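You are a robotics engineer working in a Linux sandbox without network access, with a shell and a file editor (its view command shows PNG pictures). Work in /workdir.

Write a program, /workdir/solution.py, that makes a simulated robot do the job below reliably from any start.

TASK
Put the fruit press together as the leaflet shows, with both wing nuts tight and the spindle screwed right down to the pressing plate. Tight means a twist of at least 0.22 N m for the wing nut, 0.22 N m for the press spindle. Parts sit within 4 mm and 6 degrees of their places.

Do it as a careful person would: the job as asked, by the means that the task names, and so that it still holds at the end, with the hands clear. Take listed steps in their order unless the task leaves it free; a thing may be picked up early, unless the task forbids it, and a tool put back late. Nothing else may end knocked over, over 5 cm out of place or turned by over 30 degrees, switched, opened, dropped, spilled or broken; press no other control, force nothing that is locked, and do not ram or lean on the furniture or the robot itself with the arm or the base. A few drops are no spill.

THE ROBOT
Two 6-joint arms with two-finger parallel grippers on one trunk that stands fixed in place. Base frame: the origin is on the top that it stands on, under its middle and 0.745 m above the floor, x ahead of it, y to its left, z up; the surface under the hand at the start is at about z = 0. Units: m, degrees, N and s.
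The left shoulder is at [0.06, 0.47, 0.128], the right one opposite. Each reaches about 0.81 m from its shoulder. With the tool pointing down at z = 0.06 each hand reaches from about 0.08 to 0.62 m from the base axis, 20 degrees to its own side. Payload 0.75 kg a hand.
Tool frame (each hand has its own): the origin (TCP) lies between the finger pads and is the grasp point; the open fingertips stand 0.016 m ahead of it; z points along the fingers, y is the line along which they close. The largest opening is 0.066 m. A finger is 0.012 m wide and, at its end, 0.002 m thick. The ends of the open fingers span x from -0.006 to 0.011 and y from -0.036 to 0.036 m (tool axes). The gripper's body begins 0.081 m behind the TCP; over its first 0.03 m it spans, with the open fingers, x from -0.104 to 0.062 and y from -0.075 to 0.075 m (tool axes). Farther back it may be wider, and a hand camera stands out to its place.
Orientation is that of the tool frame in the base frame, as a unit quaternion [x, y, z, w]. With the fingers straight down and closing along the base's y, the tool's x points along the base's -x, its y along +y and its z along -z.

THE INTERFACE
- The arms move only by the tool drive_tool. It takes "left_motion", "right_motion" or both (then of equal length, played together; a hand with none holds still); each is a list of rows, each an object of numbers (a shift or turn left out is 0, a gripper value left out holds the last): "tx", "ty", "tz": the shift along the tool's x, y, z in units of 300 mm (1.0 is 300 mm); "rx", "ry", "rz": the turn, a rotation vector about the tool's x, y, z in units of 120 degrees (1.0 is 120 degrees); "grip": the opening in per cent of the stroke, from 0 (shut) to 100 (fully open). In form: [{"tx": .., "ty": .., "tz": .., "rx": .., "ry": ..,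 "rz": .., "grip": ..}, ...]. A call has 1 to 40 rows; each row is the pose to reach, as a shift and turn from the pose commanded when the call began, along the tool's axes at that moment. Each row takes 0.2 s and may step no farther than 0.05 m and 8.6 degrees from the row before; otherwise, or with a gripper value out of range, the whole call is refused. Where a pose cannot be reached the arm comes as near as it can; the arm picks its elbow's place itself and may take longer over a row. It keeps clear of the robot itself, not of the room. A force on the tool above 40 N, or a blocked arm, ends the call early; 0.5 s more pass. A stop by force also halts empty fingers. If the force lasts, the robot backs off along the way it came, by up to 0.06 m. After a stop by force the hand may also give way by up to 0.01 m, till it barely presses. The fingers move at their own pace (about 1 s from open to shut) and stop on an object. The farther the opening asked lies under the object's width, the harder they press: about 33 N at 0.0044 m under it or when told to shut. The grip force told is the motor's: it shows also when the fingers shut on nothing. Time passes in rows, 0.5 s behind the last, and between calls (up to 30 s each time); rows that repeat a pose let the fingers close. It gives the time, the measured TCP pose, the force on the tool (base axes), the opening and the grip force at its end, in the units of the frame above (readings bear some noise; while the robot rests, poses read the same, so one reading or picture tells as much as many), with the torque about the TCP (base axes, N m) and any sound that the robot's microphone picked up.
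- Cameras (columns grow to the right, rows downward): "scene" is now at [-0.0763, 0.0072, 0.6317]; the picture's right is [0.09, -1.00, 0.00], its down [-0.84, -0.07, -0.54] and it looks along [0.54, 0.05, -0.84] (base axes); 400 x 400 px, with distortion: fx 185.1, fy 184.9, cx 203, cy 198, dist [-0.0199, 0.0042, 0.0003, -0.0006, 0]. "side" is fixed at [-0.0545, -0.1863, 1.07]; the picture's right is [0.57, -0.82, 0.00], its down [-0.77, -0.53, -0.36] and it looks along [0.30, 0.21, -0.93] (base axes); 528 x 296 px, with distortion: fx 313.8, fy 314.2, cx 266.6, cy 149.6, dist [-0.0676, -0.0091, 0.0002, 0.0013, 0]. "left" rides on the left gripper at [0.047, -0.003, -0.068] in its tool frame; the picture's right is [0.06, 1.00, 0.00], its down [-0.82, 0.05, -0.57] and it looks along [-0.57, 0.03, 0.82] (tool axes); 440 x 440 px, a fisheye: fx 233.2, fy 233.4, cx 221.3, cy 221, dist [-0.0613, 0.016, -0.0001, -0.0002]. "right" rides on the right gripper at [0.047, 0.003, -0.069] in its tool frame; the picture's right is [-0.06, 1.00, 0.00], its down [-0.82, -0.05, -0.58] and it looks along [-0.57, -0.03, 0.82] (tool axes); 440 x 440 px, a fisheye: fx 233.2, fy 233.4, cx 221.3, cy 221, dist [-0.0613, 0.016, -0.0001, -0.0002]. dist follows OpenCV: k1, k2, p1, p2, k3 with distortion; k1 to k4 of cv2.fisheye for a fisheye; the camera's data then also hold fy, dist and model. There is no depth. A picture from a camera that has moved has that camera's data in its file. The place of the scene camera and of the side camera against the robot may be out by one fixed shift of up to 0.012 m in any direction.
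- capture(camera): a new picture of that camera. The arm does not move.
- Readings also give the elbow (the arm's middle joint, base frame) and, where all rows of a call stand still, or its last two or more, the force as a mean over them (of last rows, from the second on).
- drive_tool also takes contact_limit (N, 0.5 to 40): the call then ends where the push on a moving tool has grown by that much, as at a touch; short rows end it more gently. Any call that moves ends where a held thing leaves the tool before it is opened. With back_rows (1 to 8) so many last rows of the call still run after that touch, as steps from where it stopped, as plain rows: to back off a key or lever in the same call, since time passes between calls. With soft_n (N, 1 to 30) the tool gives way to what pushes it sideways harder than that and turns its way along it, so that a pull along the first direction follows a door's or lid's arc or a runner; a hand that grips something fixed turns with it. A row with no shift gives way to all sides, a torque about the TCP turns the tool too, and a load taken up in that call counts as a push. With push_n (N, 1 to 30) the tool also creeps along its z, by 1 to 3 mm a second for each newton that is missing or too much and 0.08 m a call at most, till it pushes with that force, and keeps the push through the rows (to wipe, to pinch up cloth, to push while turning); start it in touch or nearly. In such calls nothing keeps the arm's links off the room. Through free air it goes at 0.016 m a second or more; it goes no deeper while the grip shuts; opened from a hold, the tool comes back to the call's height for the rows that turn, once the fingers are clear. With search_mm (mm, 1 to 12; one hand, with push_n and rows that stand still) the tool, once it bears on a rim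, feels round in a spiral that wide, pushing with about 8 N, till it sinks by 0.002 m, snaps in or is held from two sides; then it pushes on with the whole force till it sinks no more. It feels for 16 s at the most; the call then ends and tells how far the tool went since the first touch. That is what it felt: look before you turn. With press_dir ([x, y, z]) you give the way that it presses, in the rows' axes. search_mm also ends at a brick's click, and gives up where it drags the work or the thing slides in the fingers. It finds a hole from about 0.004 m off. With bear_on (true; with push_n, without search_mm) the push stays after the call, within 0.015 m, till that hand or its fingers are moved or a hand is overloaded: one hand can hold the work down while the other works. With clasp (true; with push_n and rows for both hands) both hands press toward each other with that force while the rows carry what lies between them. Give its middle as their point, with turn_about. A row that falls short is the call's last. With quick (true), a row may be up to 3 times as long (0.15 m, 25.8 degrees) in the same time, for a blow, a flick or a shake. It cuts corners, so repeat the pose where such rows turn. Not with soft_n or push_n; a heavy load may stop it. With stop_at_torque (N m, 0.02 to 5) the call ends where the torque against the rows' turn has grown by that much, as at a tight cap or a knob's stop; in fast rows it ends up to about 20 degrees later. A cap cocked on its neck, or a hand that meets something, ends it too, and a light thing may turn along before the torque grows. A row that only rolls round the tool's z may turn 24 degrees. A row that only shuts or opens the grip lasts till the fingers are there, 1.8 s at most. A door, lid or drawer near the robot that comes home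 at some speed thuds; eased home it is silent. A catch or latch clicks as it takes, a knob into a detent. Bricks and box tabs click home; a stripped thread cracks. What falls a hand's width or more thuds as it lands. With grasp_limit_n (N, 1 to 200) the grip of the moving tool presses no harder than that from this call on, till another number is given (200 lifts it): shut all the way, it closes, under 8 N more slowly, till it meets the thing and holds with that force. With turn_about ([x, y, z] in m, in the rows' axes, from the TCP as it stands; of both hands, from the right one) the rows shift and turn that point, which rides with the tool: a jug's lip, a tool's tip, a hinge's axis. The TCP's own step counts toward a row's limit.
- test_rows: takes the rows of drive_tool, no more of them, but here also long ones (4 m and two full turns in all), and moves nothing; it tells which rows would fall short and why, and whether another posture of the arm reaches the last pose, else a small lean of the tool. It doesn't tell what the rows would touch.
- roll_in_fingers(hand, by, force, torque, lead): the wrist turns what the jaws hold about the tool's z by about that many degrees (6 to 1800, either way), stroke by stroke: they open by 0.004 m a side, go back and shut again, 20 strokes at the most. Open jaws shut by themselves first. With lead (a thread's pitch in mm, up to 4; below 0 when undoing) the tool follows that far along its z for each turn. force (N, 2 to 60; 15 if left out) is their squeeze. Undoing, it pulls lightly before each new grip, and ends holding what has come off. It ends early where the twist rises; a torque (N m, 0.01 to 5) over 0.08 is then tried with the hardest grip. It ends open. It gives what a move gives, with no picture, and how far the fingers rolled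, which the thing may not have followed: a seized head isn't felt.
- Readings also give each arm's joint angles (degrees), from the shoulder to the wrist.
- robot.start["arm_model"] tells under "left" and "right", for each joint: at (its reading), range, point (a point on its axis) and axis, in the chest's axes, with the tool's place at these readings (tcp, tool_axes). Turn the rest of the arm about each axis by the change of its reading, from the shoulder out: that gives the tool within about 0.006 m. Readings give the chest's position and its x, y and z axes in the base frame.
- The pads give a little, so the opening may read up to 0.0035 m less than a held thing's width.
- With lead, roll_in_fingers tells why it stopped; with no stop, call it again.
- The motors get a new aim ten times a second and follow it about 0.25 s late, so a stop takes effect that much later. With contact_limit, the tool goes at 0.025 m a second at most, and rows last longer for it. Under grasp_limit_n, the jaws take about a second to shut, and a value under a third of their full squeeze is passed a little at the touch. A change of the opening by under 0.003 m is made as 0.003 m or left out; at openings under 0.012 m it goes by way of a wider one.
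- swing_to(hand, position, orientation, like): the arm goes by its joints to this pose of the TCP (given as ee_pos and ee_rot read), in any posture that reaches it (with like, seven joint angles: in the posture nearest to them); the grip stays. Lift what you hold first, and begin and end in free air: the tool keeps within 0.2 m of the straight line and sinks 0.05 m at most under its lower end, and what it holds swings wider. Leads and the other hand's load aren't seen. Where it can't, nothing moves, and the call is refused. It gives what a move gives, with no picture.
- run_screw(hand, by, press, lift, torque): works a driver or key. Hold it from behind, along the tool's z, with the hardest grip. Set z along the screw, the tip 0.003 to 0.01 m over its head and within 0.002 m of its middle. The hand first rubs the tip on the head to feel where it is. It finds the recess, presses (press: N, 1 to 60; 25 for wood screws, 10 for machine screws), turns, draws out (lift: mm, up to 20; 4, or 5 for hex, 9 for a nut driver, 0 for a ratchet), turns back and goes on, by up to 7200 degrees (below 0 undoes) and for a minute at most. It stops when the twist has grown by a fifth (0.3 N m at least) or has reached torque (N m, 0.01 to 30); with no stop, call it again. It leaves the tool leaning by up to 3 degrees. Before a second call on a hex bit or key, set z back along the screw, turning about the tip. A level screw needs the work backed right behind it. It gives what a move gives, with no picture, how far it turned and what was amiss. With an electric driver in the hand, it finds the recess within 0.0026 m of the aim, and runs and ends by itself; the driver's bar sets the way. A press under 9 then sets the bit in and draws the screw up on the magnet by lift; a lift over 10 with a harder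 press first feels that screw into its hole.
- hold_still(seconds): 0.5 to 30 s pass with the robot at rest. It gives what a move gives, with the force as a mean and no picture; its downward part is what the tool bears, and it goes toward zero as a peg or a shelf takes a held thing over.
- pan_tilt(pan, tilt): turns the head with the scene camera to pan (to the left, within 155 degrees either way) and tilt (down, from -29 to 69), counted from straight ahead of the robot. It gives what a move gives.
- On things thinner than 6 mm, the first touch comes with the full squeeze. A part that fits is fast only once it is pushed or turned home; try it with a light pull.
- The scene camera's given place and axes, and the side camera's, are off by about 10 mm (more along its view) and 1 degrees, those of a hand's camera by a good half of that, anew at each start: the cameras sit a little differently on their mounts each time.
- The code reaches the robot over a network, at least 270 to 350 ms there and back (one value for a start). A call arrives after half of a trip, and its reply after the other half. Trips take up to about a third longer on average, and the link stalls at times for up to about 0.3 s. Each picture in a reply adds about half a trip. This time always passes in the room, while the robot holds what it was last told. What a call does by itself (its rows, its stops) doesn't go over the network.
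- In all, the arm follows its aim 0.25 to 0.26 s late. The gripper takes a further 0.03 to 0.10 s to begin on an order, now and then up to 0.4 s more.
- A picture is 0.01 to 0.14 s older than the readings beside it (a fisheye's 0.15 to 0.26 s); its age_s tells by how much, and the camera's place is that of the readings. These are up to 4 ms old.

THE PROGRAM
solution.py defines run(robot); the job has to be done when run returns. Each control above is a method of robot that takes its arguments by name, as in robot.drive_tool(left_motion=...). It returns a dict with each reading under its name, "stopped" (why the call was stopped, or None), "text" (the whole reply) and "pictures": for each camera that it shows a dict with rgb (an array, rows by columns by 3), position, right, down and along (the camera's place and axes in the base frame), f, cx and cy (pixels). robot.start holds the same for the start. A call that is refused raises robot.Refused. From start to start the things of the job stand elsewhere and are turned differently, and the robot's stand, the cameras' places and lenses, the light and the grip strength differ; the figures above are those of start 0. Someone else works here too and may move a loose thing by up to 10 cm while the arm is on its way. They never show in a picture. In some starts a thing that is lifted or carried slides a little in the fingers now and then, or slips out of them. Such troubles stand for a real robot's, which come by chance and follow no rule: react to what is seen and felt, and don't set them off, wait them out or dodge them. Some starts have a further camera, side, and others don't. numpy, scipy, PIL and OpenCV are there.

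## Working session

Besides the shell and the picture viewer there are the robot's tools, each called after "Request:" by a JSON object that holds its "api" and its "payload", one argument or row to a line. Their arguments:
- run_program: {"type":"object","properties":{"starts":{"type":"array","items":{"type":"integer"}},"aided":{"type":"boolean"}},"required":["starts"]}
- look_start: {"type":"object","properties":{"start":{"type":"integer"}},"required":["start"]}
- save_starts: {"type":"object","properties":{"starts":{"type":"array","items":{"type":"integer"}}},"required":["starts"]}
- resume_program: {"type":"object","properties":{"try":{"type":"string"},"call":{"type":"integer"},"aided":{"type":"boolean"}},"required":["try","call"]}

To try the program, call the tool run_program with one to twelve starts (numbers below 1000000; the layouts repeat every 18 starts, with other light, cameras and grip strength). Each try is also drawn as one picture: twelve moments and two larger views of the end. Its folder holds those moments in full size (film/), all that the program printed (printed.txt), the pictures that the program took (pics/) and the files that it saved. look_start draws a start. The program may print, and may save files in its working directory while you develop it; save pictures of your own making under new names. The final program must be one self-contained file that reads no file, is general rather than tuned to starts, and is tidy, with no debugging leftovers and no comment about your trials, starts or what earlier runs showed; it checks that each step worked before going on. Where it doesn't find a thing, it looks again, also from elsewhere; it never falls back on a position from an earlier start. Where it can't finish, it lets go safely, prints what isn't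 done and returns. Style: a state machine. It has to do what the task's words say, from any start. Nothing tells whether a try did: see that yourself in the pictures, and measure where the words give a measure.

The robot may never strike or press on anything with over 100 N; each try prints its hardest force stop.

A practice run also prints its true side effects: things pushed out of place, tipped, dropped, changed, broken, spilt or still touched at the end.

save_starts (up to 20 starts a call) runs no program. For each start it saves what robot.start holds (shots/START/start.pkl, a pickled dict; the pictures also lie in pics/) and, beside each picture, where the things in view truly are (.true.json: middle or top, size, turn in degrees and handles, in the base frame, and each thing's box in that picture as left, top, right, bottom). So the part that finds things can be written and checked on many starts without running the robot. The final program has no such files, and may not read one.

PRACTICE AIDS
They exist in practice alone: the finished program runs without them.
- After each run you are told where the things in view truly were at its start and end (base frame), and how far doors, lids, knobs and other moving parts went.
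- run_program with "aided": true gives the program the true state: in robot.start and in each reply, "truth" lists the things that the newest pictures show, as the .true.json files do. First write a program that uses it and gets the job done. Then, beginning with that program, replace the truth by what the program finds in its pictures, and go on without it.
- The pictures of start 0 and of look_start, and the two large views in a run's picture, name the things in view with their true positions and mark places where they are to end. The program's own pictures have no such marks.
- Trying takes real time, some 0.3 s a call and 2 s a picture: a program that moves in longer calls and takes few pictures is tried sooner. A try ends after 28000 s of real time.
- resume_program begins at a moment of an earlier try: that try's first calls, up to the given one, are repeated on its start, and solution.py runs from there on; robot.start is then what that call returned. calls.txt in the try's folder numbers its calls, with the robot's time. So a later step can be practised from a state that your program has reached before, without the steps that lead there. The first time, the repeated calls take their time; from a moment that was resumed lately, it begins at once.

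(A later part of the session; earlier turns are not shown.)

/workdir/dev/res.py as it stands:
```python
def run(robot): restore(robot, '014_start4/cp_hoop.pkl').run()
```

```bash
cd /workdir && cat src/j_hands.py src/k_job.py
```

```text
# ------------------------------------------------------------------ handling

GROPE = [(0, 0), (0, 0), (1, 0), (-1, 0), (0, 0.7), (0, -0.7), (2, 0), (-2, 0)]  # across and along the line on which the fingers close
SNUG, TIGHT, FIRM = 0.10, 0.28, 0.38  # N m beyond the wrist's own friction: at a thread's end, the least that will do, and the aim


class Hands(Eyes):
    """Taking, seating and screwing."""

    def __init__(self, robot):
        super().__init__(robot)
        self.planner = Planner(self.world, self.arms)

    def take(self, thing, hold):
        arm = hold.arm
        self.go(arm, thing.T @ hold.T @ up(-STANDOFF), OPEN)
        view, before = arm.look(), thing.middle
        if thing.holder and thing.holder.kind == 'rack':
            thing.holder.move(self.confirm(view, thing.holder))
        thing.T = self.confirm(view, thing)
        if norm(thing.middle - before) > 0.01:
            raise Setback('the %s has moved' % thing.kind)
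        T = thing.T @ hold.T
        arm.grip(min(hold.width + 2 * PLAY, OPEN))
        arm.line(T @ up(-STANDOFF / 2), grip=hold.width + PLAY)
        arm.line(T, step=0.008)
        arm.settle(T, PAD, 1.2 * MM, 2)
        arm.grip(0)
        log('  gripped', arm.opening / MM, arm.reply[arm.hand + '_grip_force'], inv(T)[:3] @ arm.T[:, 3] / MM)  # dev
        if not -0.0045 < arm.opening - hold.width < 0.003:
            thing.seen = False
            raise Setback('missed the ' + thing.kind)
        arm.held, arm.grasp, arm.width, arm.misses = thing, inv(thing.T) @ arm.T, arm.opening + MM, 0
        rise = 0.016 + HOVER if thing.kind != 'plate' or not thing.holder else 0.11
        thing.attach(None)
        thing.sure = False
        arm.line(up(rise) @ arm.T, step=0.012)
        if thing.kind != 'stave':
            self.inspect(arm)

    def lower(self, arm, goal, rim):
        """Let the held thing down to its goal, past a rim that lies this far above it. Tells whether it got there."""
        T, foot = goal @ arm.grasp, inv(arm.grasp)[:3, 3]
        for edge, aim in [(rim, rim - 0.006)] * (rim > 0.009) + [(0 if rim > 0.009 else rim, -0.003)]:
            if edge == rim or rim > 0.05:
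                arm.line(up(edge + 0.004) @ T)
                arm.settle(up(edge + 0.004) @ T, foot)
            for shake in PARTS[arm.held.kind].shakes if edge == rim and rim else (0,):
                arm.press(up(aim) @ T, shake)
                log('  lower aim %.1f' % (aim / MM), shake, -arm.miss(T, foot) / MM, arm.reply[arm.hand + '_wrist_force'])  # dev
                if -arm.miss(T, foot)[2] < (aim + 0.0035 if aim > 0 else np.clip(rim / 2, 0.002, 0.005)):
                    break
            else:
                return False
        self.inspect(arm)
        log('  lowered', (arm.held.T[:3, 3] - goal[:3, 3]) / MM, 'tilt %.1f' % angle(arm.held.T[:3, 2], goal[:3, 2]))  # dev
        return (apply(arm.held.T, arm.held.corners) - apply(goal, arm.held.corners))[:, 2].max() < np.clip(rim / 2, 0.003, 0.007)

    def way_in(self, arm, seat):
        """The held thing's poses on its way to a seat. A stave begins where its foot shows against the dish, clear of the others."""
        goal = seat_pose(seat)
        for lean in (0, 5, 10, 15) if arm.held.kind == 'stave' else ():
            high = up(0.1) @ about(goal[:3, 3], turn(unit(np.cross(Z, arm.chain.shoulder - goal[:3, 3])), lean)) @ goal
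            way = [shift(0.025 * unit((seat.holder.T - goal)[:3, 3] * [1, 1, 0])) @ high, high, up(seat.rim + HOVER) @ goal]
            if np.isfinite(self.planner.strain(arm, arm.chain.joints(np.array([way]) @ arm.grasp), arm.width, [])[0]):
                return way
        return [up(seat.rim + HOVER) @ goal]

    def seat(self, arm, seat):
        """Bring the held thing into a seat, aiming by sight and trying round about, and let go of it there."""
        thing, goal = arm.held, seat_pose(seat)
        self.go(arm, self.way_in(arm, seat)[0] @ arm.grasp)
        for across, along in GROPE:
            view = self.inspect(arm)
            if np.isinf(self.planner.costs(thing, [goal], [seat.rim], [Hold(0, arm.width, arm.grasp, arm)])[0, 0]):
                raise Setback('the %s has turned in the fingers' % thing.kind)
            way = self.way_in(arm, seat)
            log('  way', len(way), round(angle(way[0][:3, 2], Z)))  # dev
            if len(way) > 1:
                arm.line(*(T @ arm.grasp for T in way[1:]))
                view = arm.look()
            if seat.holder:
                root = seat.holder.root
                T = self.confirm(view, seat.holder, (5, 3, 2))
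                goal, T = T @ seat.place, blend(root.T, T @ inv(seat.holder.T) @ root.T, 0.4)
                root.move(placed(*T[:2, 3], heading(T[:3, 0]), root.T[2, 3]))
            aside = apply(turn(Z, heading(arm.T[:3, 1])), [along, across, 0]) * PARTS[thing.kind].grope * MM
            if self.lower(arm, shift(aside) @ goal, seat.rim):
                break
            arm.line(*(T @ arm.grasp for T in self.way_in(arm, seat)[::-1]))
        else:
            if seat.holder:
                seat.holder.root.seen = False
            arm.misses += 1
            raise Setback('the %s does not go in' % thing.kind)
        arm.relax()
        arm.grip(arm.width + 0.006)
        arm.held, thing.T = None, seat_pose(seat)
        thing.attach(seat.holder)
        arm.line(arm.T @ up(-STANDOFF), step=0.012)
        arm.grip(OPEN)

    def verify(self, thing, arm=None):
        """Look whether a thing stands where it was put, from the arm's place and if need be from elsewhere. Returns its pose."""
        stave = thing.kind == 'stave'
        sigma, reaches = ((0.7, 0.7, 0.7, 1, 1, 1.5), (5, 3, 2)) if stave else (np.maximum(SPREAD[thing.kind], [0, 0, 3, 1.5, 1.5, 0]), (16, 3, 2))
        for attempt in range(4):
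            T, score, _ = self.refit(arm.look() if arm and not attempt else self.face(thing.middle, 0.2, True), thing, sigma, reaches)
            if score > MATCHES - 0.04 * attempt:
                thing.seen = True
                return thing.T if stave else T
        thing.attach(None)
        thing.seen = False
        raise Setback('the %s has not stayed' % thing.kind)

    def track(self, arm, thing):
        """See how far a screw has got; it may have stayed behind the fingers."""
        view, believed, fits = arm.look(), thing.T, []
        for lag in (0, 12, 24):
            thing.T = believed @ turn(Z, lag)
            fits.append(self.refit(view, thing, (1, 1, 1.5, 0.3, 0.3, 5), (24, 3, 2)))
            if fits[-1][1] > MATCHES + 0.12:
                break
        T, score, _ = max(fits, key=lambda found: found[1])
        thing.T = placed(*blend(believed, T, 0.5)[:2, 3], heading(T[:3, 0]), T[2, 3]) if score > MATCHES else believed
        return score > MATCHES

    def engage(self, arm, thing, jaws, most):
        """Bring the open fingers round a screw and set them for a stroke. Returns the tool's pose and how far it can turn."""
        hold, sweep = self.planner.stroke(arm, thing, jaws, most)
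        arm.orbit(thing.T @ hold.T, jaws.pad, grip=OPEN, quick=True)
        if not self.track(arm, thing):
            self.unseen += 1
        arm.settle(thing.T @ hold.T, jaws.pad, 1.0 * MM, 2)
        log('STROKE', thing.kind, 'left %.1f' % (thing.T[2, 3] / MM - PARTS[thing.kind].thread.end), 'sweep', sweep, 'cost', hold.cost, arm.q)  # dev
        return thing.T @ hold.T, sweep

    def release(self, arm, thing, start):
        """Note how far the tool has turned a screw since the pose `start`, and let go of it."""
        turned = wrap(heading(start[:3, 1]) - heading(arm.T[:3, 1]) - 90) + 90
        log('  turned %.1f' % turned, 'twist', arm.twist, 'dz %.1f' % ((arm.T[2, 3] - start[2, 3]) / MM), 'open %.1f' % (arm.opening / MM), arm.reply[arm.hand + '_wrist_force'])  # dev
        thing.T = up(-PARTS[thing.kind].thread.pitch * turned / 360) @ thing.T @ turn(Z, -turned)
        arm.relax(OPEN)

    def spin(self, arm, thing):
        """Give a screw half a turn. Tells whether it has come to the end of its thread."""
        thread = PARTS[thing.kind].thread
        T, sweep = self.engage(arm, thing, thread.grip, 180)
        arm.grip(0)
        start, width, left = arm.T, arm.opening, thing.T[2, 3] - thread.end * MM
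        if abs(width - thread.grip.width) > 0.005:
            raise Setback('missed the ' + thing.kind)
        step = 7.2 if left > thread.pitch / 2 + 0.0015 else 4.0
        stopped = arm.swivel(T, thing.T[:3, 3], sweep, thread.pitch * sweep / 360 + MM, step, free=False, stop_at_torque=SNUG)
        slipped = abs(arm.opening - width) > 0.003
        self.release(arm, thing, start)
        return (stopped or slipped) and left < thread.pitch / 2 + 0.003

    def tighten(self, arm, thing):
        """Turn a snug screw on in small steps, feeling the twist after each. Tells whether it got tight."""
        jaws = PARTS[thing.kind].thread.wrench
        T, sweep = self.engage(arm, thing, jaws, 75)
        arm.grip(jaws.width)
        degrees, twists, loads, start = 0, [], [0], None
        while degrees < sweep and loads[-1] < FIRM and sum(load > TIGHT for load in loads) < 8:
            degrees += np.clip((FIRM - loads[-1]) / 0.12, 0.8, 3)
            arm.follow([arm.chain.joints(about(thing.T[:3, 3], turn(Z, -degrees)) @ T)], free=False)
            twists.append(arm.twist)
            loads.append(arm.twist - np.clip(np.median(twists[:3]), 0.04, 0.25))
            start = start if start is not None or loads[-1] < SNUG / 2 else arm.T
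            log('  tighten %.1f' % degrees, 'twist', arm.twist, 'load %.2f' % loads[-1], 'turned %.1f' % -rotvec(arm.T @ inv(T))[2], 'open %.1f' % (arm.opening / MM), arm.reply[arm.hand + '_wrist_force'])  # dev
        self.release(arm, thing, arm.T if start is None else start)
        self.track(arm, thing)
        return loads[-1] >= FIRM or sum(load > TIGHT for load in loads) >= 3

    def screw(self, thing):
        """Run a nut or the spindle down its thread, stroke by stroke, until it is tight."""
        hold, self.unseen = self.planner.entry(thing), 0
        arm, heights, tight = hold.arm, [], False
        self.go(arm, thing.T @ hold.T @ up(-0.06), OPEN)
        self.track(arm, thing)
        arm.line(thing.T @ hold.T)
        while not tight and self.unseen < 6 and (len(heights) < 8 or heights[-8] - heights[-1] > 0.0015):
            tight = self.spin(arm, thing) and self.tighten(arm, thing)
            heights.append(thing.T[2, 3])
        self.withdraw(arm, thing)
        if not tight or abs(thing.T[2, 3] - PARTS[thing.kind].thread.end * MM) > 0.003:
            raise Setback('the %s does not run down' % thing.kind)

    def withdraw(self, arm, thing):
        """Take the open fingers off a screw, leaning them first if the arm is too short to lift them straight."""
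        hold = self.planner.entry(thing)
        if not easy(arm.chain.joints(arm.T @ up(-0.06))):
            arm.orbit(thing.T @ hold.T, PARTS[thing.kind].thread.grip.pad)
        arm.line(arm.T @ up(-0.06))


# ----------------------------------------------------------------------- job

NEEDED = ('rack', 'rack', 'hoop', 'plate', 'beam', 'nut', 'nut', 'spindle')
PATIENCE = 8  # setbacks in one step before the job is given up


class Step:
    """One part of the leaflet: which kind goes into which seat of which holder."""

    def __init__(self, name, kind, holder, place, rim, count):
        self.name, self.kind, self.holder, self.rim = name, kind, holder, rim * MM
        self.places = [place @ S for S in turns(count)]
        self.thing, self.done, self.setbacks = None, False, 0


def leaflet():
    """The steps in the leaflet's order: the left staves, the right ones, hoop, plate, beam, wing nuts and spindle."""
    at = lambda x, z, yaw=0: placed(x * MM, 0, yaw, z * MM)
    steps = [Step('stave %d' % (k + 1), 'stave', 'base', turn(Z, 30 * k) @ at(SOCKET_RING, SOCKET_FLOOR, 90), SOCKET_TOP - SOCKET_FLOOR, 2)
             for k in range(12)]
    steps += [Step('hoop', 'hoop', 'base', at(0, HOOP_SEAT, 15), 11, 12), Step('pressing plate', 'plate', 'base', at(0, PLATE_FLOOR), 99, 12),
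              Step('beam', 'beam', 'base', at(0, POST_TOP, 90), STUD_TOP - POST_TOP, 2)]
    steps += [Step(name, 'nut', 'beam', at(x, BEAM_HEIGHT + 7.6), 4, 24) for name, x in (('first wing nut', POST), ('second wing nut', -POST))]
    return steps + [Step('spindle', 'spindle', 'beam', at(0, -0.7), BEAM_HEIGHT + 0.7, 24)]


def askew(T, aim):
    return gap(T, aim)[0] > 0.0035 or angle(T[:3, 2], aim[:3, 2]) > 5


class Job(Hands):
    """The state machine. Each state is a method that returns the next one."""

    def __init__(self, robot):
        super().__init__(robot)
        self.steps = leaflet()
        self.step, self.calibrated = self.steps[0], False

    def run(self, state=None):
        state = state or self.choose
        while state:
            try:
                state = state()
            except (Setback, self.robot.Refused) as trouble:
                log('SETBACK', self.step.name, state.__name__, trouble)  # dev
                self.step.setbacks += 1
                self.trouble = trouble
                state = self.recover

    def choose(self):
        if not self.base:
            return self.survey
        if not self.calibrated:
            return self.calibrate
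        self.step = next((step for step in self.steps if not step.done), None)
        if not self.step:
            return self.finish
        checkpoint(self, self.step)  # dev
        if self.missing():
            return self.find
        if any(arm.held for arm in self.arms):
            return self.place
        return self.wind if self.step.thing else self.pick

    def missing(self):
        return [thing for thing in self.world.things if thing.shape and not thing.seen and (not thing.holder or thing.holder.seen)]

    def goals(self):
        holder = self.world.all(self.step.holder)[0]
        return [Seat(holder, place, self.step.rim) for place in self.step.places]

    def survey(self):
        """Learn how the hand cameras sit, clear the view, and get the lay of the table from the head's camera."""
        for arm in self.arms:
            arm.line(up(max(0.29 - arm.T[2, 3], MM)) @ shift(-0.1 * (arm.T[:3, 3] - arm.chain.shoulder) * [1, 1, 0]) @ arm.T, step=0.03, grip=OPEN)
            picture = self.robot.capture(camera=arm.hand)['pictures'][arm.hand]
            arm.mount = arm.finger_view = fit_mount(picture, MOUNTS[arm.hand], arm.opening)[0]
            self.park(arm)
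        found = []
        for pan, tilt in ((0, 62), (0, 52), (12, 60), (-12, 60)):
            self.robot.pan_tilt(pan=pan, tilt=tilt)
            more = survey(View(self.robot.capture(camera='scene')['pictures']['scene']))
            found += [(kind, T) for kind, T, _ in more if all(kind != other or gap(T, U)[0] > 0.05 for other, U in found)]
            kinds = [kind for kind, _ in found]
            if all(kinds.count(kind) >= SOUGHT[kind][0] for kind in ('base', 'rack', 'hoop', 'plate', 'beam', 'leaflet')):
                break
        if 'base' not in kinds:
            raise Setback('cannot find the base')
        for kind, T in found:
            log('SURVEY', kind, T[:2, 3] / MM, heading(T[:3, 0]))  # dev
            if len(self.world.all(kind)) < SOUGHT[kind][0]:
                self.world.add(kind, T)
        self.base = self.world.all('base')[0]
        for kind in NEEDED:
            if len(self.world.all(kind)) < NEEDED.count(kind):
                self.world.add(kind, self.base.T)
        for rack in self.world.all('rack'):
            for place in SLOTS:
                self.world.add('stave', rack.T @ place).attach(rack)
        return self.calibrate

    def calibrate(self):
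        """Look at the base from all round with each hand, and learn from that where the hands truly are."""
        sightings, base = [], self.base
        for arm in self.arms:
            angles = self.vantages(arm, base.T[:3, 3] + 0.04 * Z, 0.27, (0, 15, 30), 0.04)
            spread, chosen = angles * [2, 2, 2, 1, 1, 0.5], [norm(angles - arm.q, axis=1).argmin()]
            while len(chosen) < 6 + min(self.step.setbacks, 3):
                chosen.append(norm(spread[:, None] - spread[chosen], axis=2).min(1).argmax())
            for q in sorted(angles[chosen], key=lambda q: q[5]):
                self.go(arm, arm.chain.tool(q))
                view = arm.look()
                T, score = gauge(view, base)
                keep_fit(view, 'base', T, T, score)  # dev
                log('gauge', arm.hand, q, score)  # dev
                if score > 0.45:
                    sightings.append((arm, arm.read, inv(view.T) @ T))
        if any(sum(seer is arm for seer, _, _ in sightings) < 4 for arm in self.arms):
            self.locate(base)
            raise Setback('cannot see the base well')
        T, share = calibrate(sightings, base.T)
        if share < 0.75:
            raise Setback('the views of the base disagree')
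        correction = shift(T[:3, 3] - base.T[:3, 3])
        for thing in self.world.things:
            if thing.kind not in ('mast', 'shoulder'):
                thing.T = correction @ thing.T
        base.T, base.seen, self.calibrated = T, True, True
        return self.choose

    def find(self):
        """Look closely at the nearest of the things whose place is not known for sure."""
        arm = min(self.arms, key=lambda arm: abs(arm.T[1, 3]))
        small = lambda thing: thing.kind in ('nut', 'spindle')
        thing = min(self.missing(), key=lambda thing: (small(thing), norm(thing.middle - arm.T[:3, 3])))
        if thing.holder:
            thing.T, thing.sure = self.verify(thing), True
        else:
            self.locate(thing)
        return self.choose

    def pick(self):
        loose = [thing for thing in self.world.all(self.step.kind) if all(thing is not step.thing for step in self.steps)]
        if len(loose) > 6:
            loose = sorted(loose, key=lambda thing: -thing.T[1, 3])[:-6]
        self.take(*self.planner.pick(loose, self.goals(), 3.0 * self.step.setbacks))
        return self.place

    def place(self):
        """Put the held thing into its seat, or down for a better hold."""
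        arm = next(arm for arm in self.arms if arm.held)
        thing, goals = arm.held, self.goals() if arm.misses < 2 else []
        seat = self.planner.put(arm, goals)
        self.seat(arm, seat)
        thing.T, aim = self.verify(thing, arm), thing.T
        log('PLACED', self.step.name, (thing.T[:3, 3] - aim[:3, 3]) / MM, 'tilt %.1f' % angle(thing.T[:3, 2], aim[:3, 2]), 'clock', arm.reply['clock'])  # dev
        if not any(seat is goal for goal in goals):
            return self.choose
        if askew(thing.T, aim):
            thing.T = self.verify(thing)
            log('  second look', (thing.T[:3, 3] - aim[:3, 3]) / MM, 'tilt %.1f' % angle(thing.T[:3, 2], aim[:3, 2]))  # dev
            if askew(thing.T, aim):
                raise Setback('the %s sits askew' % thing.kind)
        threaded = PARTS[thing.kind].thread
        thing.T = placed(*aim[:2, 3], heading(thing.T[:3, 0]), thing.T[2, 3]) if threaded else aim
        self.step.thing, self.step.done, self.base.sure = thing, not threaded, False
        return self.choose

    def wind(self):
        self.screw(self.step.thing)
        log('TIGHT', self.step.name, self.step.thing.T[:3, 3] / MM)  # dev
        self.step.done = True
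        return self.choose

    def recover(self):
        """Note what has left the fingers, and get them clear of whatever they are at."""
        for arm in self.arms:
            if arm.held and arm.opening < arm.width - 0.004:
                arm.held.T, arm.held.seen = placed(*apply(arm.T, PAD)[:2]), False
                arm.held = None
            with suppress(Setback, self.robot.Refused):
                if self.world.clearance(arm, arm.q, arm.opening, 0.02) < 0.015 or arm.held:
                    if not arm.held:
                        arm.grip(min(arm.opening + PLAY, OPEN))
                    arm.line(up(0.025) @ arm.T if arm.held else arm.T @ up(-STANDOFF))
        return self.choose if self.step.setbacks < PATIENCE else self.give_up

    def give_up(self):
        for arm in self.arms:
            with suppress(Setback, self.robot.Refused):
                if arm.held:
                    self.seat(arm, self.planner.put(arm, []))
        print('Stopped: %s. Not done: %s.' % (self.trouble, ', '.join(step.name for step in self.steps if not step.done)))
        return self.finish

    def finish(self):
        for arm in self.arms:
            with suppress(Setback, self.robot.Refused):
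                self.park(arm)
        log('FINISH', [step.name for step in self.steps if not step.done], 'setbacks', sum(step.setbacks for step in self.steps), 'clock', max(arm.reply['clock'] for arm in self.arms))  # dev


def run(robot):
    Job(robot).run()
```

```bash
cd /workdir && cat dev/x3.py && cat tools/build.py && cat tools/env.py && cat tools/res.sh && cat tools/show.py && ls dev tools
```

```text
START = int(os.getcwd().split('start')[-1]) if 'start' in os.getcwd() else int(os.environ.get('START', 0))
SHORT, DROP = (17, 33), (19, 20, 21)
SCENES = []
class Exp(Job):
    def photograph(self, thing, at):
        first = len(SHOTS)
        for k in range(3):
            with suppress(Setback): self.face(np.r_[at[:2], 0.02], 0.27 if k < 2 else 0.33, k > 0)
        for arm in self.arms:
            with suppress(Setback): self.park(arm)
        out = self.robot.capture(camera='scene')
        SCENES.append(dict(kind=thing.kind, at=at, shots=list(range(first, len(SHOTS))), pic=out['pictures']['scene'], truth=out.get('truth'),
                           world=[(t.kind, t.T, t.seen) for t in self.world.things if t is not thing]))
        pickle.dump(SCENES, open('scenes.pkl', 'wb'))
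        log('DROPPED', thing.kind, at / MM, SCENES[-1]['shots'], 'call', self.robot.n)
    def skip(self, thing):
        self.world.things.remove(thing); self.step.done = True
    def choose(self):
        if START in SHORT:
            for step in self.steps[:13]: step.done = True
        if START in DROP and self.steps[13].done and not self.world.all('beam'):
            self.world.add('beam', self.base.T @ self.steps[14].places[0]).seen = True
        return super().choose()
    def place(self):
        arm = next(arm for arm in self.arms if arm.held)
        k = self.steps.index(self.step); rng = np.random.default_rng(START * 100 + k)
        if START not in DROP or k in (0, 2, 3, 6, 9): return super().place()
        thing = arm.held; seat = self.planner.put(arm, self.goals())
        self.park(self.arms[arm is self.arms[0]])
        goal = arm.chain.joints(self.way_in(arm, seat)[0] @ arm.grasp)
        points = np.array([arm.q] + list(self.world.route(arm, goal, arm.opening)))
        dense = np.concatenate([np.linspace(a, b, 30, endpoint=False) for a, b in zip(points, points[1:])])
        way = np.r_[0, np.cumsum(norm(np.diff(arm.chain.tool(dense)[:, :3, 3], axis=0), axis=1))]
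        share = rng.uniform(0.15, 0.95); n = np.searchsorted(way, share * way[-1])
        arm.through(dense[1:n + 1:3]); at = apply(arm.T, PAD); log('drop share %.2f' % share)
        arm.held = None; arm.grip(OPEN)
        self.photograph(thing, at); self.skip(thing)
        return self.choose
    def recover(self):
        lost = [arm.held for arm in self.arms if arm.held and arm.opening < arm.width - 0.004]
        at = [apply(arm.T, PAD) for arm in self.arms if arm.held]
        state = super().recover()
        if lost:
            log('LOST', lost[0].kind, at[0] / MM)
            self.photograph(lost[0], at[0])
            if lost[0].kind == 'stave': self.skip(lost[0])
        return state
    def pick(self):
        if self.step.kind == 'stave':
            loose = [t for t in self.world.all('stave') if all(t is not s.thing for s in self.steps)]
            if len(loose) > 6: loose = sorted(loose, key=lambda t: -t.T[1, 3])[:-6]
        return super().pick()
def run(robot): Exp(robot).run()
import sys,glob,re
src=''.join(open(f).read() for f in sorted(glob.glob('/workdir/src/[a-z]_*.py')))
if sys.argv[1:]==['final']:
    src=''.join(l for l in src.splitlines(True) if not l.rstrip().endswith('# dev'))
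else:
    src+='\n'+open('/workdir/dev/devhead.py').read()+''.join('\n'+open('/workdir/dev/'+f+'.py').read() for f in sys.argv[1:])
    src+='''
_run = run
def run(robot):
    try: _run(Counted(robot))
    except Exception:
        import traceback; log(traceback.format_exc()); print(traceback.format_exc()[-600:])
    finally: dev_dump()
'''
compile(src,'solution.py','exec'); open('/workdir/solution.py','w').write(src); print(len(src.splitlines()),'lines')
import sys,os,time,pickle,glob
os.environ['OMP_NUM_THREADS']='1'; os.environ['OPENBLAS_NUM_THREADS']='1'
sys.path.insert(0,'/workdir/tools')
from mont import mont
for _f in sorted(glob.glob('/workdir/src/[a-z]_*.py')): exec(compile(open(_f).read(),_f,'exec'))
np.set_printoptions(precision=2,suppress=True,linewidth=200)
def load(run,st=None,name='shots'):
    return pickle.load(open(glob.glob(f'/workdir/runs/{run:03d}_start{"*" if st is None else st}/{name}.pkl')[0],'rb'))
def draw(v,objs,k=3,crop=None,size=None,raw=False):
    im=np.uint8(np.clip(255*np.clip(v.img*[1,.85,.7]*.62,0,9)**.7,0,255))[...,::-1]; im=cv2.resize(im,None,fx=k,fy=k,interpolation=cv2.INTER_CUBIC); U=[]
    for m,T in objs:
        E=outline(m,v,inv(v.T)@T,spacing=.03/k); u=v.see(apply(T,E['P'])); ok=sample(v.valid,u)>.5; U.append(u[ok])
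        for p,sl in zip((u[ok]+.5)*k-.5,E['rim'][ok]):
            if not raw: cv2.circle(im,tuple(int(a*8) for a in p),7,(0,0,255) if sl else (255,128,0),-1,cv2.LINE_AA,3)
    if size:
        c=(U[0].min(0)+U[0].max(0))/2 if len(U[0]) else (220,150); l,t=np.clip(np.array(c)-np.array(size)/2,0,np.array(v.img.shape[1::-1])-size); crop=(l,t,l+size[0],t+size[1])
    if crop: l,t,r,b=crop; im=im[int(t*k):int(t*k)+int((b-t)*k),int(l*k):int(l*k)+int((r-l)*k)]
    return im
def ray(v,uv):
    from scipy.optimize import least_squares
    r=least_squares(lambda x:v.project(np.r_[x,1])-uv,[0,0]).x; return v.T[:3,:3]@unit(np.r_[r,1])
def on_z(v,uv,z):
    d=ray(v,uv); return v.T[:3,3]+d*(z-v.T[2,3])/d[2]
exec(open('/workdir/dev/devhead.py').read())
#!/bin/bash
# res.sh RUNDIR cpname : build a dev program that resumes from a checkpoint
cd /workdir; echo "def run(robot): restore(robot, '$1/cp_$2.pkl').run()" > dev/res.py; python tools/build.py res; grep "CHECKPOINT $2 " runs/$1/log.txt
"""show.py run start k cols crop|- raw idx...  : draw shots with their fits"""
from env import *
def view_of(s):
    v=View(s['pic'],s['T']@s['mount']); v.hide_fingers(s['fv'],s['open']); return v
if __name__=='__main__':
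    a=sys.argv; S=load(int(a[1]),int(a[2])); k=float(a[3]); crop=None if a[5]=='-' else tuple(map(int,a[5].split(','))); im=[]; idx=list(map(int,a[7:]))
    for i in idx:
        s=S[i]; v=view_of(s); last={}
        for f in s['fits']: last[(f['kind'],tuple(np.round(f['T'][:2,3]/.03)))]=f
        im.append(draw(v,[(SHAPES[f['kind']],f['T']) for f in last.values()],k,crop,raw=a[6]=='1'))
    mont(im,'/workdir/v/a.png',int(a[4]),1,labels=[str(i) for i in idx])
dev:
devhead.py
e1.py
e2.py
e3.py
e4.py
e5.py
e6.py
e7.py
lib0.py
mesh0.py
nutlib.py
res.py
x1.py
x2.py
x3.py
x4.py

tools:
bfit.pkl
bfit.py
build.py
cal0.pkl
cal1.pkl
cal1.py
cal2.pkl
cal2.py
cal3.pkl
cal3.py
cal4.py
cal4_0.pkl
cal4_1.pkl
cal4_2.pkl
cal4_3.pkl
cal5.py
cal5_0.pkl
cal5_1.pkl
cal5_2.pkl
cal5_3.pkl
cal6.py
det1.py
det2.py
dry.py
dryx.py
ed.py
env.py
fake.py
fing.pkl
fing.py
g1.py
geo.py
ikfit.py
mc.py
mont.py
nut1.py
parts.py
parts2.py
parts3.py
parts4.py
plot.py
res.sh
sh.py
sh2.py
show.py
shp.py
sp1.py
st1.py
st2.py
st3.py
t1.py
t2.py
t3.py
t4.py
t5.py
t6.py
truecam.py
up.py
```

```bash
cd /workdir && cat tools/dryx.py tools/dry.py tools/ed.py; cat dev/head.py 2>/dev/null
```

```text
import sys,os
src=open('/workdir/tools/dry.py').read()
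head,tail=src.split("for st in sys.argv[2-1:]:") if False else src.split("for st in sys.argv[1:]:")
exec(head)
os.chdir('/tmp'); os.environ['START']=sys.argv[2]
exec(open('/workdir/dev/'+sys.argv[1]+'.py').read())
st=int(sys.argv[2])%18; rng=np.random.default_rng(st); LOG=open('/workdir/v/dryx.txt','w'); r=Fake(st); r.n=0; run(r); print(r.n,r.r['clock'])
"""dry.py starts... : whole job against an ideal robot with perfect sight; shows plans and coding errors."""
exec(open('/workdir/tools/fake.py').read())
import io,json
def calibrate(s,b): return level(b),1
def fit(v,sh,T,*a,**k): return T,.7,100
def fit_mount(p,m,o): return m,1
def gauge(v,b): return b.T,.7
_s=search
def search(v,kind,c,span,step,yaws=(0,),*a,**k): return _s(v,kind,c,span,step,yaws,*a,**k) if not v.fisheye else [(.9,placed(*c,yaws[len(yaws)//2]))]
Chain.slack=lambda s,q:(np.zeros(6),np.zeros(6))
class V:
    fisheye=True; dev=0
    def __init__(s,T): s.T=T
Arm.look=lambda s:V(s.T@s.mount)
def keep_fit(*a,**k): pass
def detect(s,view,thing,centre,span):
    if thing.kind in('nut','spindle') and not getattr(thing,'put',0):
        thing.put=1
        for _ in range(999):
            xy=rng.uniform([.4,-.35],[.55,.03]) if thing.kind=='nut' else s.world.all('block')[0].T[:2,3]+rng.uniform(-.11,.11,2) if s.world.all('block') else rng.uniform([.4,-.4],[.55,-.3])
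            T=placed(*xy,rng.uniform(0,360))@PARTS[thing.kind].rests[0]
            if s.world.distance(apply(T,thing.skin()),.1,[thing]).min()>(.03 if thing.kind=='nut' else .001) and xy[0]<.57: break
        thing.T=T
    return True
Eyes.detect=detect
_take,_screw,_grip,_swivel,_tighten=Hands.take,Hands.screw,Arm.grip,Arm.swivel,Hands.tighten
G={}
def take(s,t,h): G['w']=h.width-.001; _take(s,t,h)
def screw(s,t): G['w']=PARTS[t.kind].thread.grip.width; G['t']=t; _screw(s,t)
def grip(s,o): _grip(s,o or G['w'])
def swivel(s,*a,**k): _swivel(s,*a,**k); t=G['t']; return t.T[2,3]-PARTS[t.kind].thread.end*MM<.001
def press(s,T,shake=0): s.follow(s.straight(T),free=False)
Hands.take,Hands.screw,Arm.grip,Arm.swivel,Hands.tighten=take,screw,grip,swivel,lambda *a:_tighten(*a) or True
def checkpoint(*a): pass
def verify(s,t,arm=None): return t.T
Hands.verify=verify
for st in sys.argv[1:]:
    rng=np.random.default_rng(int(st)); LOG=open(f'/workdir/v/dry{st}.txt','w')
    r=Fake(int(st)); t=time.time(); run(r); print(st,'calls',r.n,'clock %.0f'%r.r['clock'],'cpu %.0f'%(time.time()-t),flush=True)
def sub(p,a,b):
    p='/workdir/src/'+p; s=open(p).read(); assert s.count(a)==1,(p,s.count(a),a); open(p,'w').write(s.replace(a,b))
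```

```bash
cd /workdir && cat dev/devhead.py tools/fake.py; for s in 7 10 11 12 13 14 16 17 33; do echo == $s; grep -n -E "SETBACK|STOP|LOST|FINISH|TIGHT" runs/016_start$s/log.txt | cut -c1-150 | head -30; done
```

```text
import os, sys, time, pickle
LOG = open('log.txt', 'a') if os.path.exists('printed.txt') else sys.stdout
REC, SHOTS = [], []
def log(*a):
    with np.printoptions(precision=2, suppress=True, linewidth=220):
        print(*[round(v, 3) if isinstance(v, float) else v for v in a], file=LOG, flush=True)
def keep_shot(arm, picture):
    SHOTS.append(dict(pic=picture, hand=arm.hand, T=arm.T, q=arm.q, mount=arm.mount, fv=arm.finger_view, open=arm.opening, clock=arm.reply['clock'], fits=[], truth=getattr(arm.robot, 'truth', None) if isinstance(arm.robot, Counted) else None))
    return len(SHOTS) - 1
def keep_fit(view, kind, T0, T, score, **kw):
    if hasattr(view, 'dev'): SHOTS[view.dev]['fits'].append(dict(kind=kind, T0=T0, T=T, score=score, **kw))
def dev_dump():
    pickle.dump(SHOTS, open('shots.pkl', 'wb')); pickle.dump(REC, open('rec.pkl', 'wb'))
import types
class Counted:
    def __init__(s, robot, n=0): s.r, s.n, s.start, s.Refused, s.truth = robot, n, robot.start, robot.Refused, None
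    def __getattr__(s, name):
        def call(**k):
            out = getattr(s.r, name)(**k); s.n += 1
            text = out.get('text', '')
            if name == 'capture': s.truth = out.get('truth')
            for line in text.splitlines():
                if any(w in line.lower() for w in ('sound', 'heard', 'click', 'thud', 'crack', 'slip', 'left the')): log('TEXT', s.n, line[:200])
            return out
        return call
    def __reduce__(s): return (int, (s.n,))
def _module():
    m = types.ModuleType(__name__); m.__dict__.update(globals()); sys.modules[__name__] = m
def checkpoint(job, step):
    name = step.name.replace(' ', '_') + ('_wind' if step.thing else '')
    if not isinstance(job.robot, Counted) or name in CPS: return
    CPS.add(name); dev_dump() if step.kind != 'stave' else 0; _module(); job.trouble = None; pickle.dump(job, open('cp_%s.pkl' % name, 'wb')); log('CHECKPOINT', name, 'call', job.robot.n, 'clock', max(a.reply['clock'] for a in job.arms))
CPS = set()
def restore(robot, path):
    _module(); job = pickle.load(open('/workdir/runs/' + path, 'rb')); robot.n = job.robot; job.robot = robot
    for a in job.arms: a.robot = robot
    return job
"""Dry run against an ideal robot with blank pictures from a start: catches coding errors."""
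exec(open('/workdir/tools/env.py').read())
class Fake:
    class Refused(Exception): pass
    def __init__(s,st):
        s.start=pickle.load(open(f'/workdir/shots/{st}/start.pkl','rb')); s.r=dict(s.start); s.T={h:read_pose(s.r,h) for h in('left','right')}; s.n=0; s.r['stopped']=None
    def out(s):
        for h,T in s.T.items():
            q=Chain(h).joints(T); s.r[h+'_ee_pos']=list(T[:3,3]); s.r[h+'_ee_rot']=list(Rotation.from_matrix(T[:3,:3]).as_quat()); s.r[h+'_joint angles']=list(np.insert(q,2,0))
        s.n+=1; return dict(s.r)
    def swing_to(s,**k): return s.out()
    def pan_tilt(s,**k): return s.out()
    def hold_still(s,**k): return s.out()
    def capture(s,camera): return dict(pictures=s.start['pictures'])
    def drive_tool(s,**k):
        for h in s.T:
            T0=s.T[h]
            for r in k.get(h+'_motion',[]):
                T=T0@shift([.3*r[a] for a in('tx','ty','tz')])@turn([120*r[a] for a in('rx','ry','rz')]); d,a=gap(s.T[h],T); Q=3 if k.get('quick') else 1; assert d<.05*Q and a<8.6*Q,(d,a); s.T[h]=T; s.r['clock']+=.2
                if 'grip' in r: s.r[h+'_opening']=r['grip']*.00066
        return s.out()
== 7
423:SETBACK hoop pick the hoop is not where it was
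485:SETBACK beam place the base is not where it was
560:SETBACK beam find cannot find the base
631:SETBACK beam find cannot find the base
702:SETBACK beam find cannot find the base
766:STOP stopped in row 4 (right hand): the held thing left the tool; the commanded pose is now the measured one [ 358.77 -380.11  208.  ] 0.0 -0.01
768:SETBACK beam find the right arm was stopped
769:LOST beam [ 356.35 -378.34  199.99]
803:SETBACK beam find cannot find the beam
858:SETBACK beam find cannot find the base
891:SETBACK beam find cannot find the beam
892:FINISH ['beam', 'first wing nut', 'second wing nut', 'spindle'] setbacks 9 clock 1433.1
== 10
76:SETBACK stave 1 find cannot find the spindle
105:SETBACK stave 1 find cannot find the spindle
138:SETBACK stave 1 find cannot find the spindle
420:SETBACK stave 8 place the stave does not go in
641:SETBACK beam place the base is not where it was
708:SETBACK beam find cannot find the base
804:STOP stopped in row 6 (left hand): the torque grew by the amount asked; the commanded pose is now the measured one [311.59  56.32 185.42] 0.039 -0
821:STOP stopped in row 1 (left hand): the held thing left the tool; the commanded pose is now the measured one [313.82  55.78 186.89] 0.026 0.04
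823:SETBACK first wing nut wind the left arm was stopped
829:STOP stopped in row 2 (left hand): the torque grew by the amount asked; the commanded pose is now the measured one [311.61  55.98 185.47] 0.039 -0
849:TIGHT first wing nut [311.37  56.6  162.68]
932:STOP stopped in row 3 (right hand): the torque grew by the amount asked; the commanded pose is now the measured one [ 310.71 -153.44  185.03] 0.03
957:TIGHT second wing nut [ 311.47 -153.88  161.84]
961:SETBACK spindle pick out of reach
963:SETBACK spindle pick no way to take the spindle
965:SETBACK spindle pick no way to take the spindle
967:SETBACK spindle pick no way to take the spindle
969:SETBACK spindle pick no way to take the spindle
971:SETBACK spindle pick no way to take the spindle
973:SETBACK spindle pick no way to take the spindle
975:SETBACK spindle pick no way to take the spindle
976:FINISH ['spindle'] setbacks 15 clock 1932.1
== 11
577:SETBACK hoop place the hoop has turned in the fingers
761:STOP stopped in row 3 (left hand): the torque grew by the amount asked; the commanded pose is now the measured one [316.84  58.97 186.45] 0.04 -0.
789:TIGHT first wing nut [316.32  59.2  163.9 ]
878:STOP stopped in row 5 (right hand): the torque grew by the amount asked; the commanded pose is now the measured one [ 321.01 -150.59  186.39] 0.03
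906:TIGHT second wing nut [ 320.19 -150.33  162.41]
1009:STOP stopped in row 3 (right hand): the torque grew by the amount asked; the commanded pose is now the measured one [318.81 -45.43 195.97] 0.015 
1034:TIGHT spindle [319.84 -44.85 140.25]
1035:FINISH [] setbacks 1 clock 2050.1
== 12
583:STOP stopped in row 3 (right hand): the torque grew by the amount asked; the commanded pose is now the measured one [ 319.4  -158.08  185.82] 0.03
627:STOP stopped in row 36 (right hand): the torque grew by the amount asked; the commanded pose is now the measured one [ 319.18 -157.58  185.69] 0.0
651:TIGHT first wing nut [ 319.4  -158.43  162.4 ]
732:STOP stopped in row 3 (left hand): the torque grew by the amount asked; the commanded pose is now the measured one [320.38  53.76 185.79] 0.039 -0
758:TIGHT second wing nut [322.08  53.96 162.23]
845:STOP stopped in row 3 (right hand): the torque grew by the amount asked; the commanded pose is now the measured one [321.15 -51.43 197.28] 0.016 -
874:TIGHT spindle [321.19 -51.64 140.38]
875:FINISH [] setbacks 0 clock 1935.0
== 13
452:SETBACK hoop pick the hoop is not where it was
536:SETBACK hoop place the hoop has turned in the fingers
696:STOP stopped in row 8 (left hand): the torque grew by the amount asked; the commanded pose is now the measured one [323.72 155.09 187.77] 0.04 -0.
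723:TIGHT first wing nut [323.56 155.75 163.23]
800:STOP stopped in row 3 (right hand): the torque grew by the amount asked; the commanded pose is now the measured one [322.76 -53.73 186.62] 0.039 -
828:TIGHT second wing nut [323.05 -53.78 162.7 ]
834:SETBACK spindle pick missed the spindle
888:SETBACK spindle place the spindle has not stayed
912:SETBACK spindle find cannot find the spindle
936:SETBACK spindle find cannot find the spindle
960:SETBACK spindle find cannot find the spindle
984:SETBACK spindle find cannot find the spindle
1008:SETBACK spindle find cannot find the spindle
1032:SETBACK spindle find cannot find the spindle
1033:FINISH ['spindle'] setbacks 10 clock 2239.1
== 14
502:SETBACK hoop place the hoop has turned in the fingers
523:SETBACK hoop place the hoop has turned in the fingers
576:SETBACK hoop place the hoop does not go in
630:SETBACK hoop place the hoop does not go in
685:SETBACK hoop place the hoop does not go in
741:SETBACK hoop place the hoop does not go in
768:SETBACK hoop place the hoop has turned in the fingers
787:STOP stopped in row 4 (left hand): the held thing left the tool; the commanded pose is now the measured one [434.01 265.71  50.99] 0.0 0.02
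789:SETBACK hoop pick the left arm was stopped
790:LOST hoop [435.09 268.47  42.44]
792:FINISH ['hoop', 'pressing plate', 'beam', 'first wing nut', 'second wing nut', 'spindle'] setbacks 8 clock 1214.4
== 16
534:STOP stopped in row 3 (left hand): the torque grew by the amount asked; the commanded pose is now the measured one [262.99 156.59 186.77] 0.04 -0.
559:TIGHT first wing nut [262.98 156.79 162.22]
639:STOP stopped in row 3 (right hand): the torque grew by the amount asked; the commanded pose is now the measured one [262.42 -52.7  186.35] 0.039 -
662:TIGHT second wing nut [261.96 -53.24 162.19]
668:SETBACK spindle pick missed the spindle
678:SETBACK spindle pick missed the spindle
687:SETBACK spindle pick missed the spindle
771:STOP stopped in row 6 (left hand): the torque grew by the amount asked; the commanded pose is now the measured one [264.54  48.46 196.96] 0.016 -0
800:TIGHT spindle [263.53  49.97 139.87]
801:FINISH [] setbacks 3 clock 1720.1
== 17
108:STOP stopped in row 4 (right hand): the held thing left the tool; the commanded pose is now the measured one [ 361.16 -379.55   50.09] 0.0 -0.01
110:SETBACK beam pick the right arm was stopped
111:LOST beam [ 360.98 -379.15   41.15]
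210:SETBACK first wing nut place the nut does not go in
221:SETBACK first wing nut place the nut has turned in the fingers
305:SETBACK first wing nut place the nut does not go in
388:STOP stopped in row 7 (left hand): the torque grew by the amount asked; the commanded pose is now the measured one [321.48  52.06 187.57] 0.04 -0.
411:TIGHT first wing nut [321.41  52.45 162.67]
417:SETBACK second wing nut pick missed the nut
427:SETBACK second wing nut pick missed the nut
436:SETBACK second wing nut pick missed the nut
445:SETBACK second wing nut pick missed the nut
454:SETBACK second wing nut pick missed the nut
463:SETBACK second wing nut pick missed the nut
475:SETBACK second wing nut pick missed the nut
561:STOP stopped in row 4 (right hand): the torque grew by the amount asked; the commanded pose is now the measured one [ 322.9  -158.47  187.24] 0.04
582:TIGHT second wing nut [ 323.07 -158.45  162.82]
661:STOP stopped in row 4 (right hand): the torque grew by the amount asked; the commanded pose is now the measured one [321.44 -53.82 197.58] 0.016 -
691:TIGHT spindle [321.51 -53.68 140.09]
692:FINISH [] setbacks 11 clock 1619.9
== 33
89:SETBACK beam pick missed the beam
96:SETBACK beam pick no way to take the beam
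98:SETBACK beam pick no way to take the beam
100:SETBACK beam pick no way to take the beam
102:SETBACK beam pick no way to take the beam
104:SETBACK beam pick no way to take the beam
106:SETBACK beam pick no way to take the beam
108:SETBACK beam pick no way to take the beam
109:FINISH ['beam', 'first wing nut', 'second wing nut', 'spindle'] setbacks 8 clock 188.8
```

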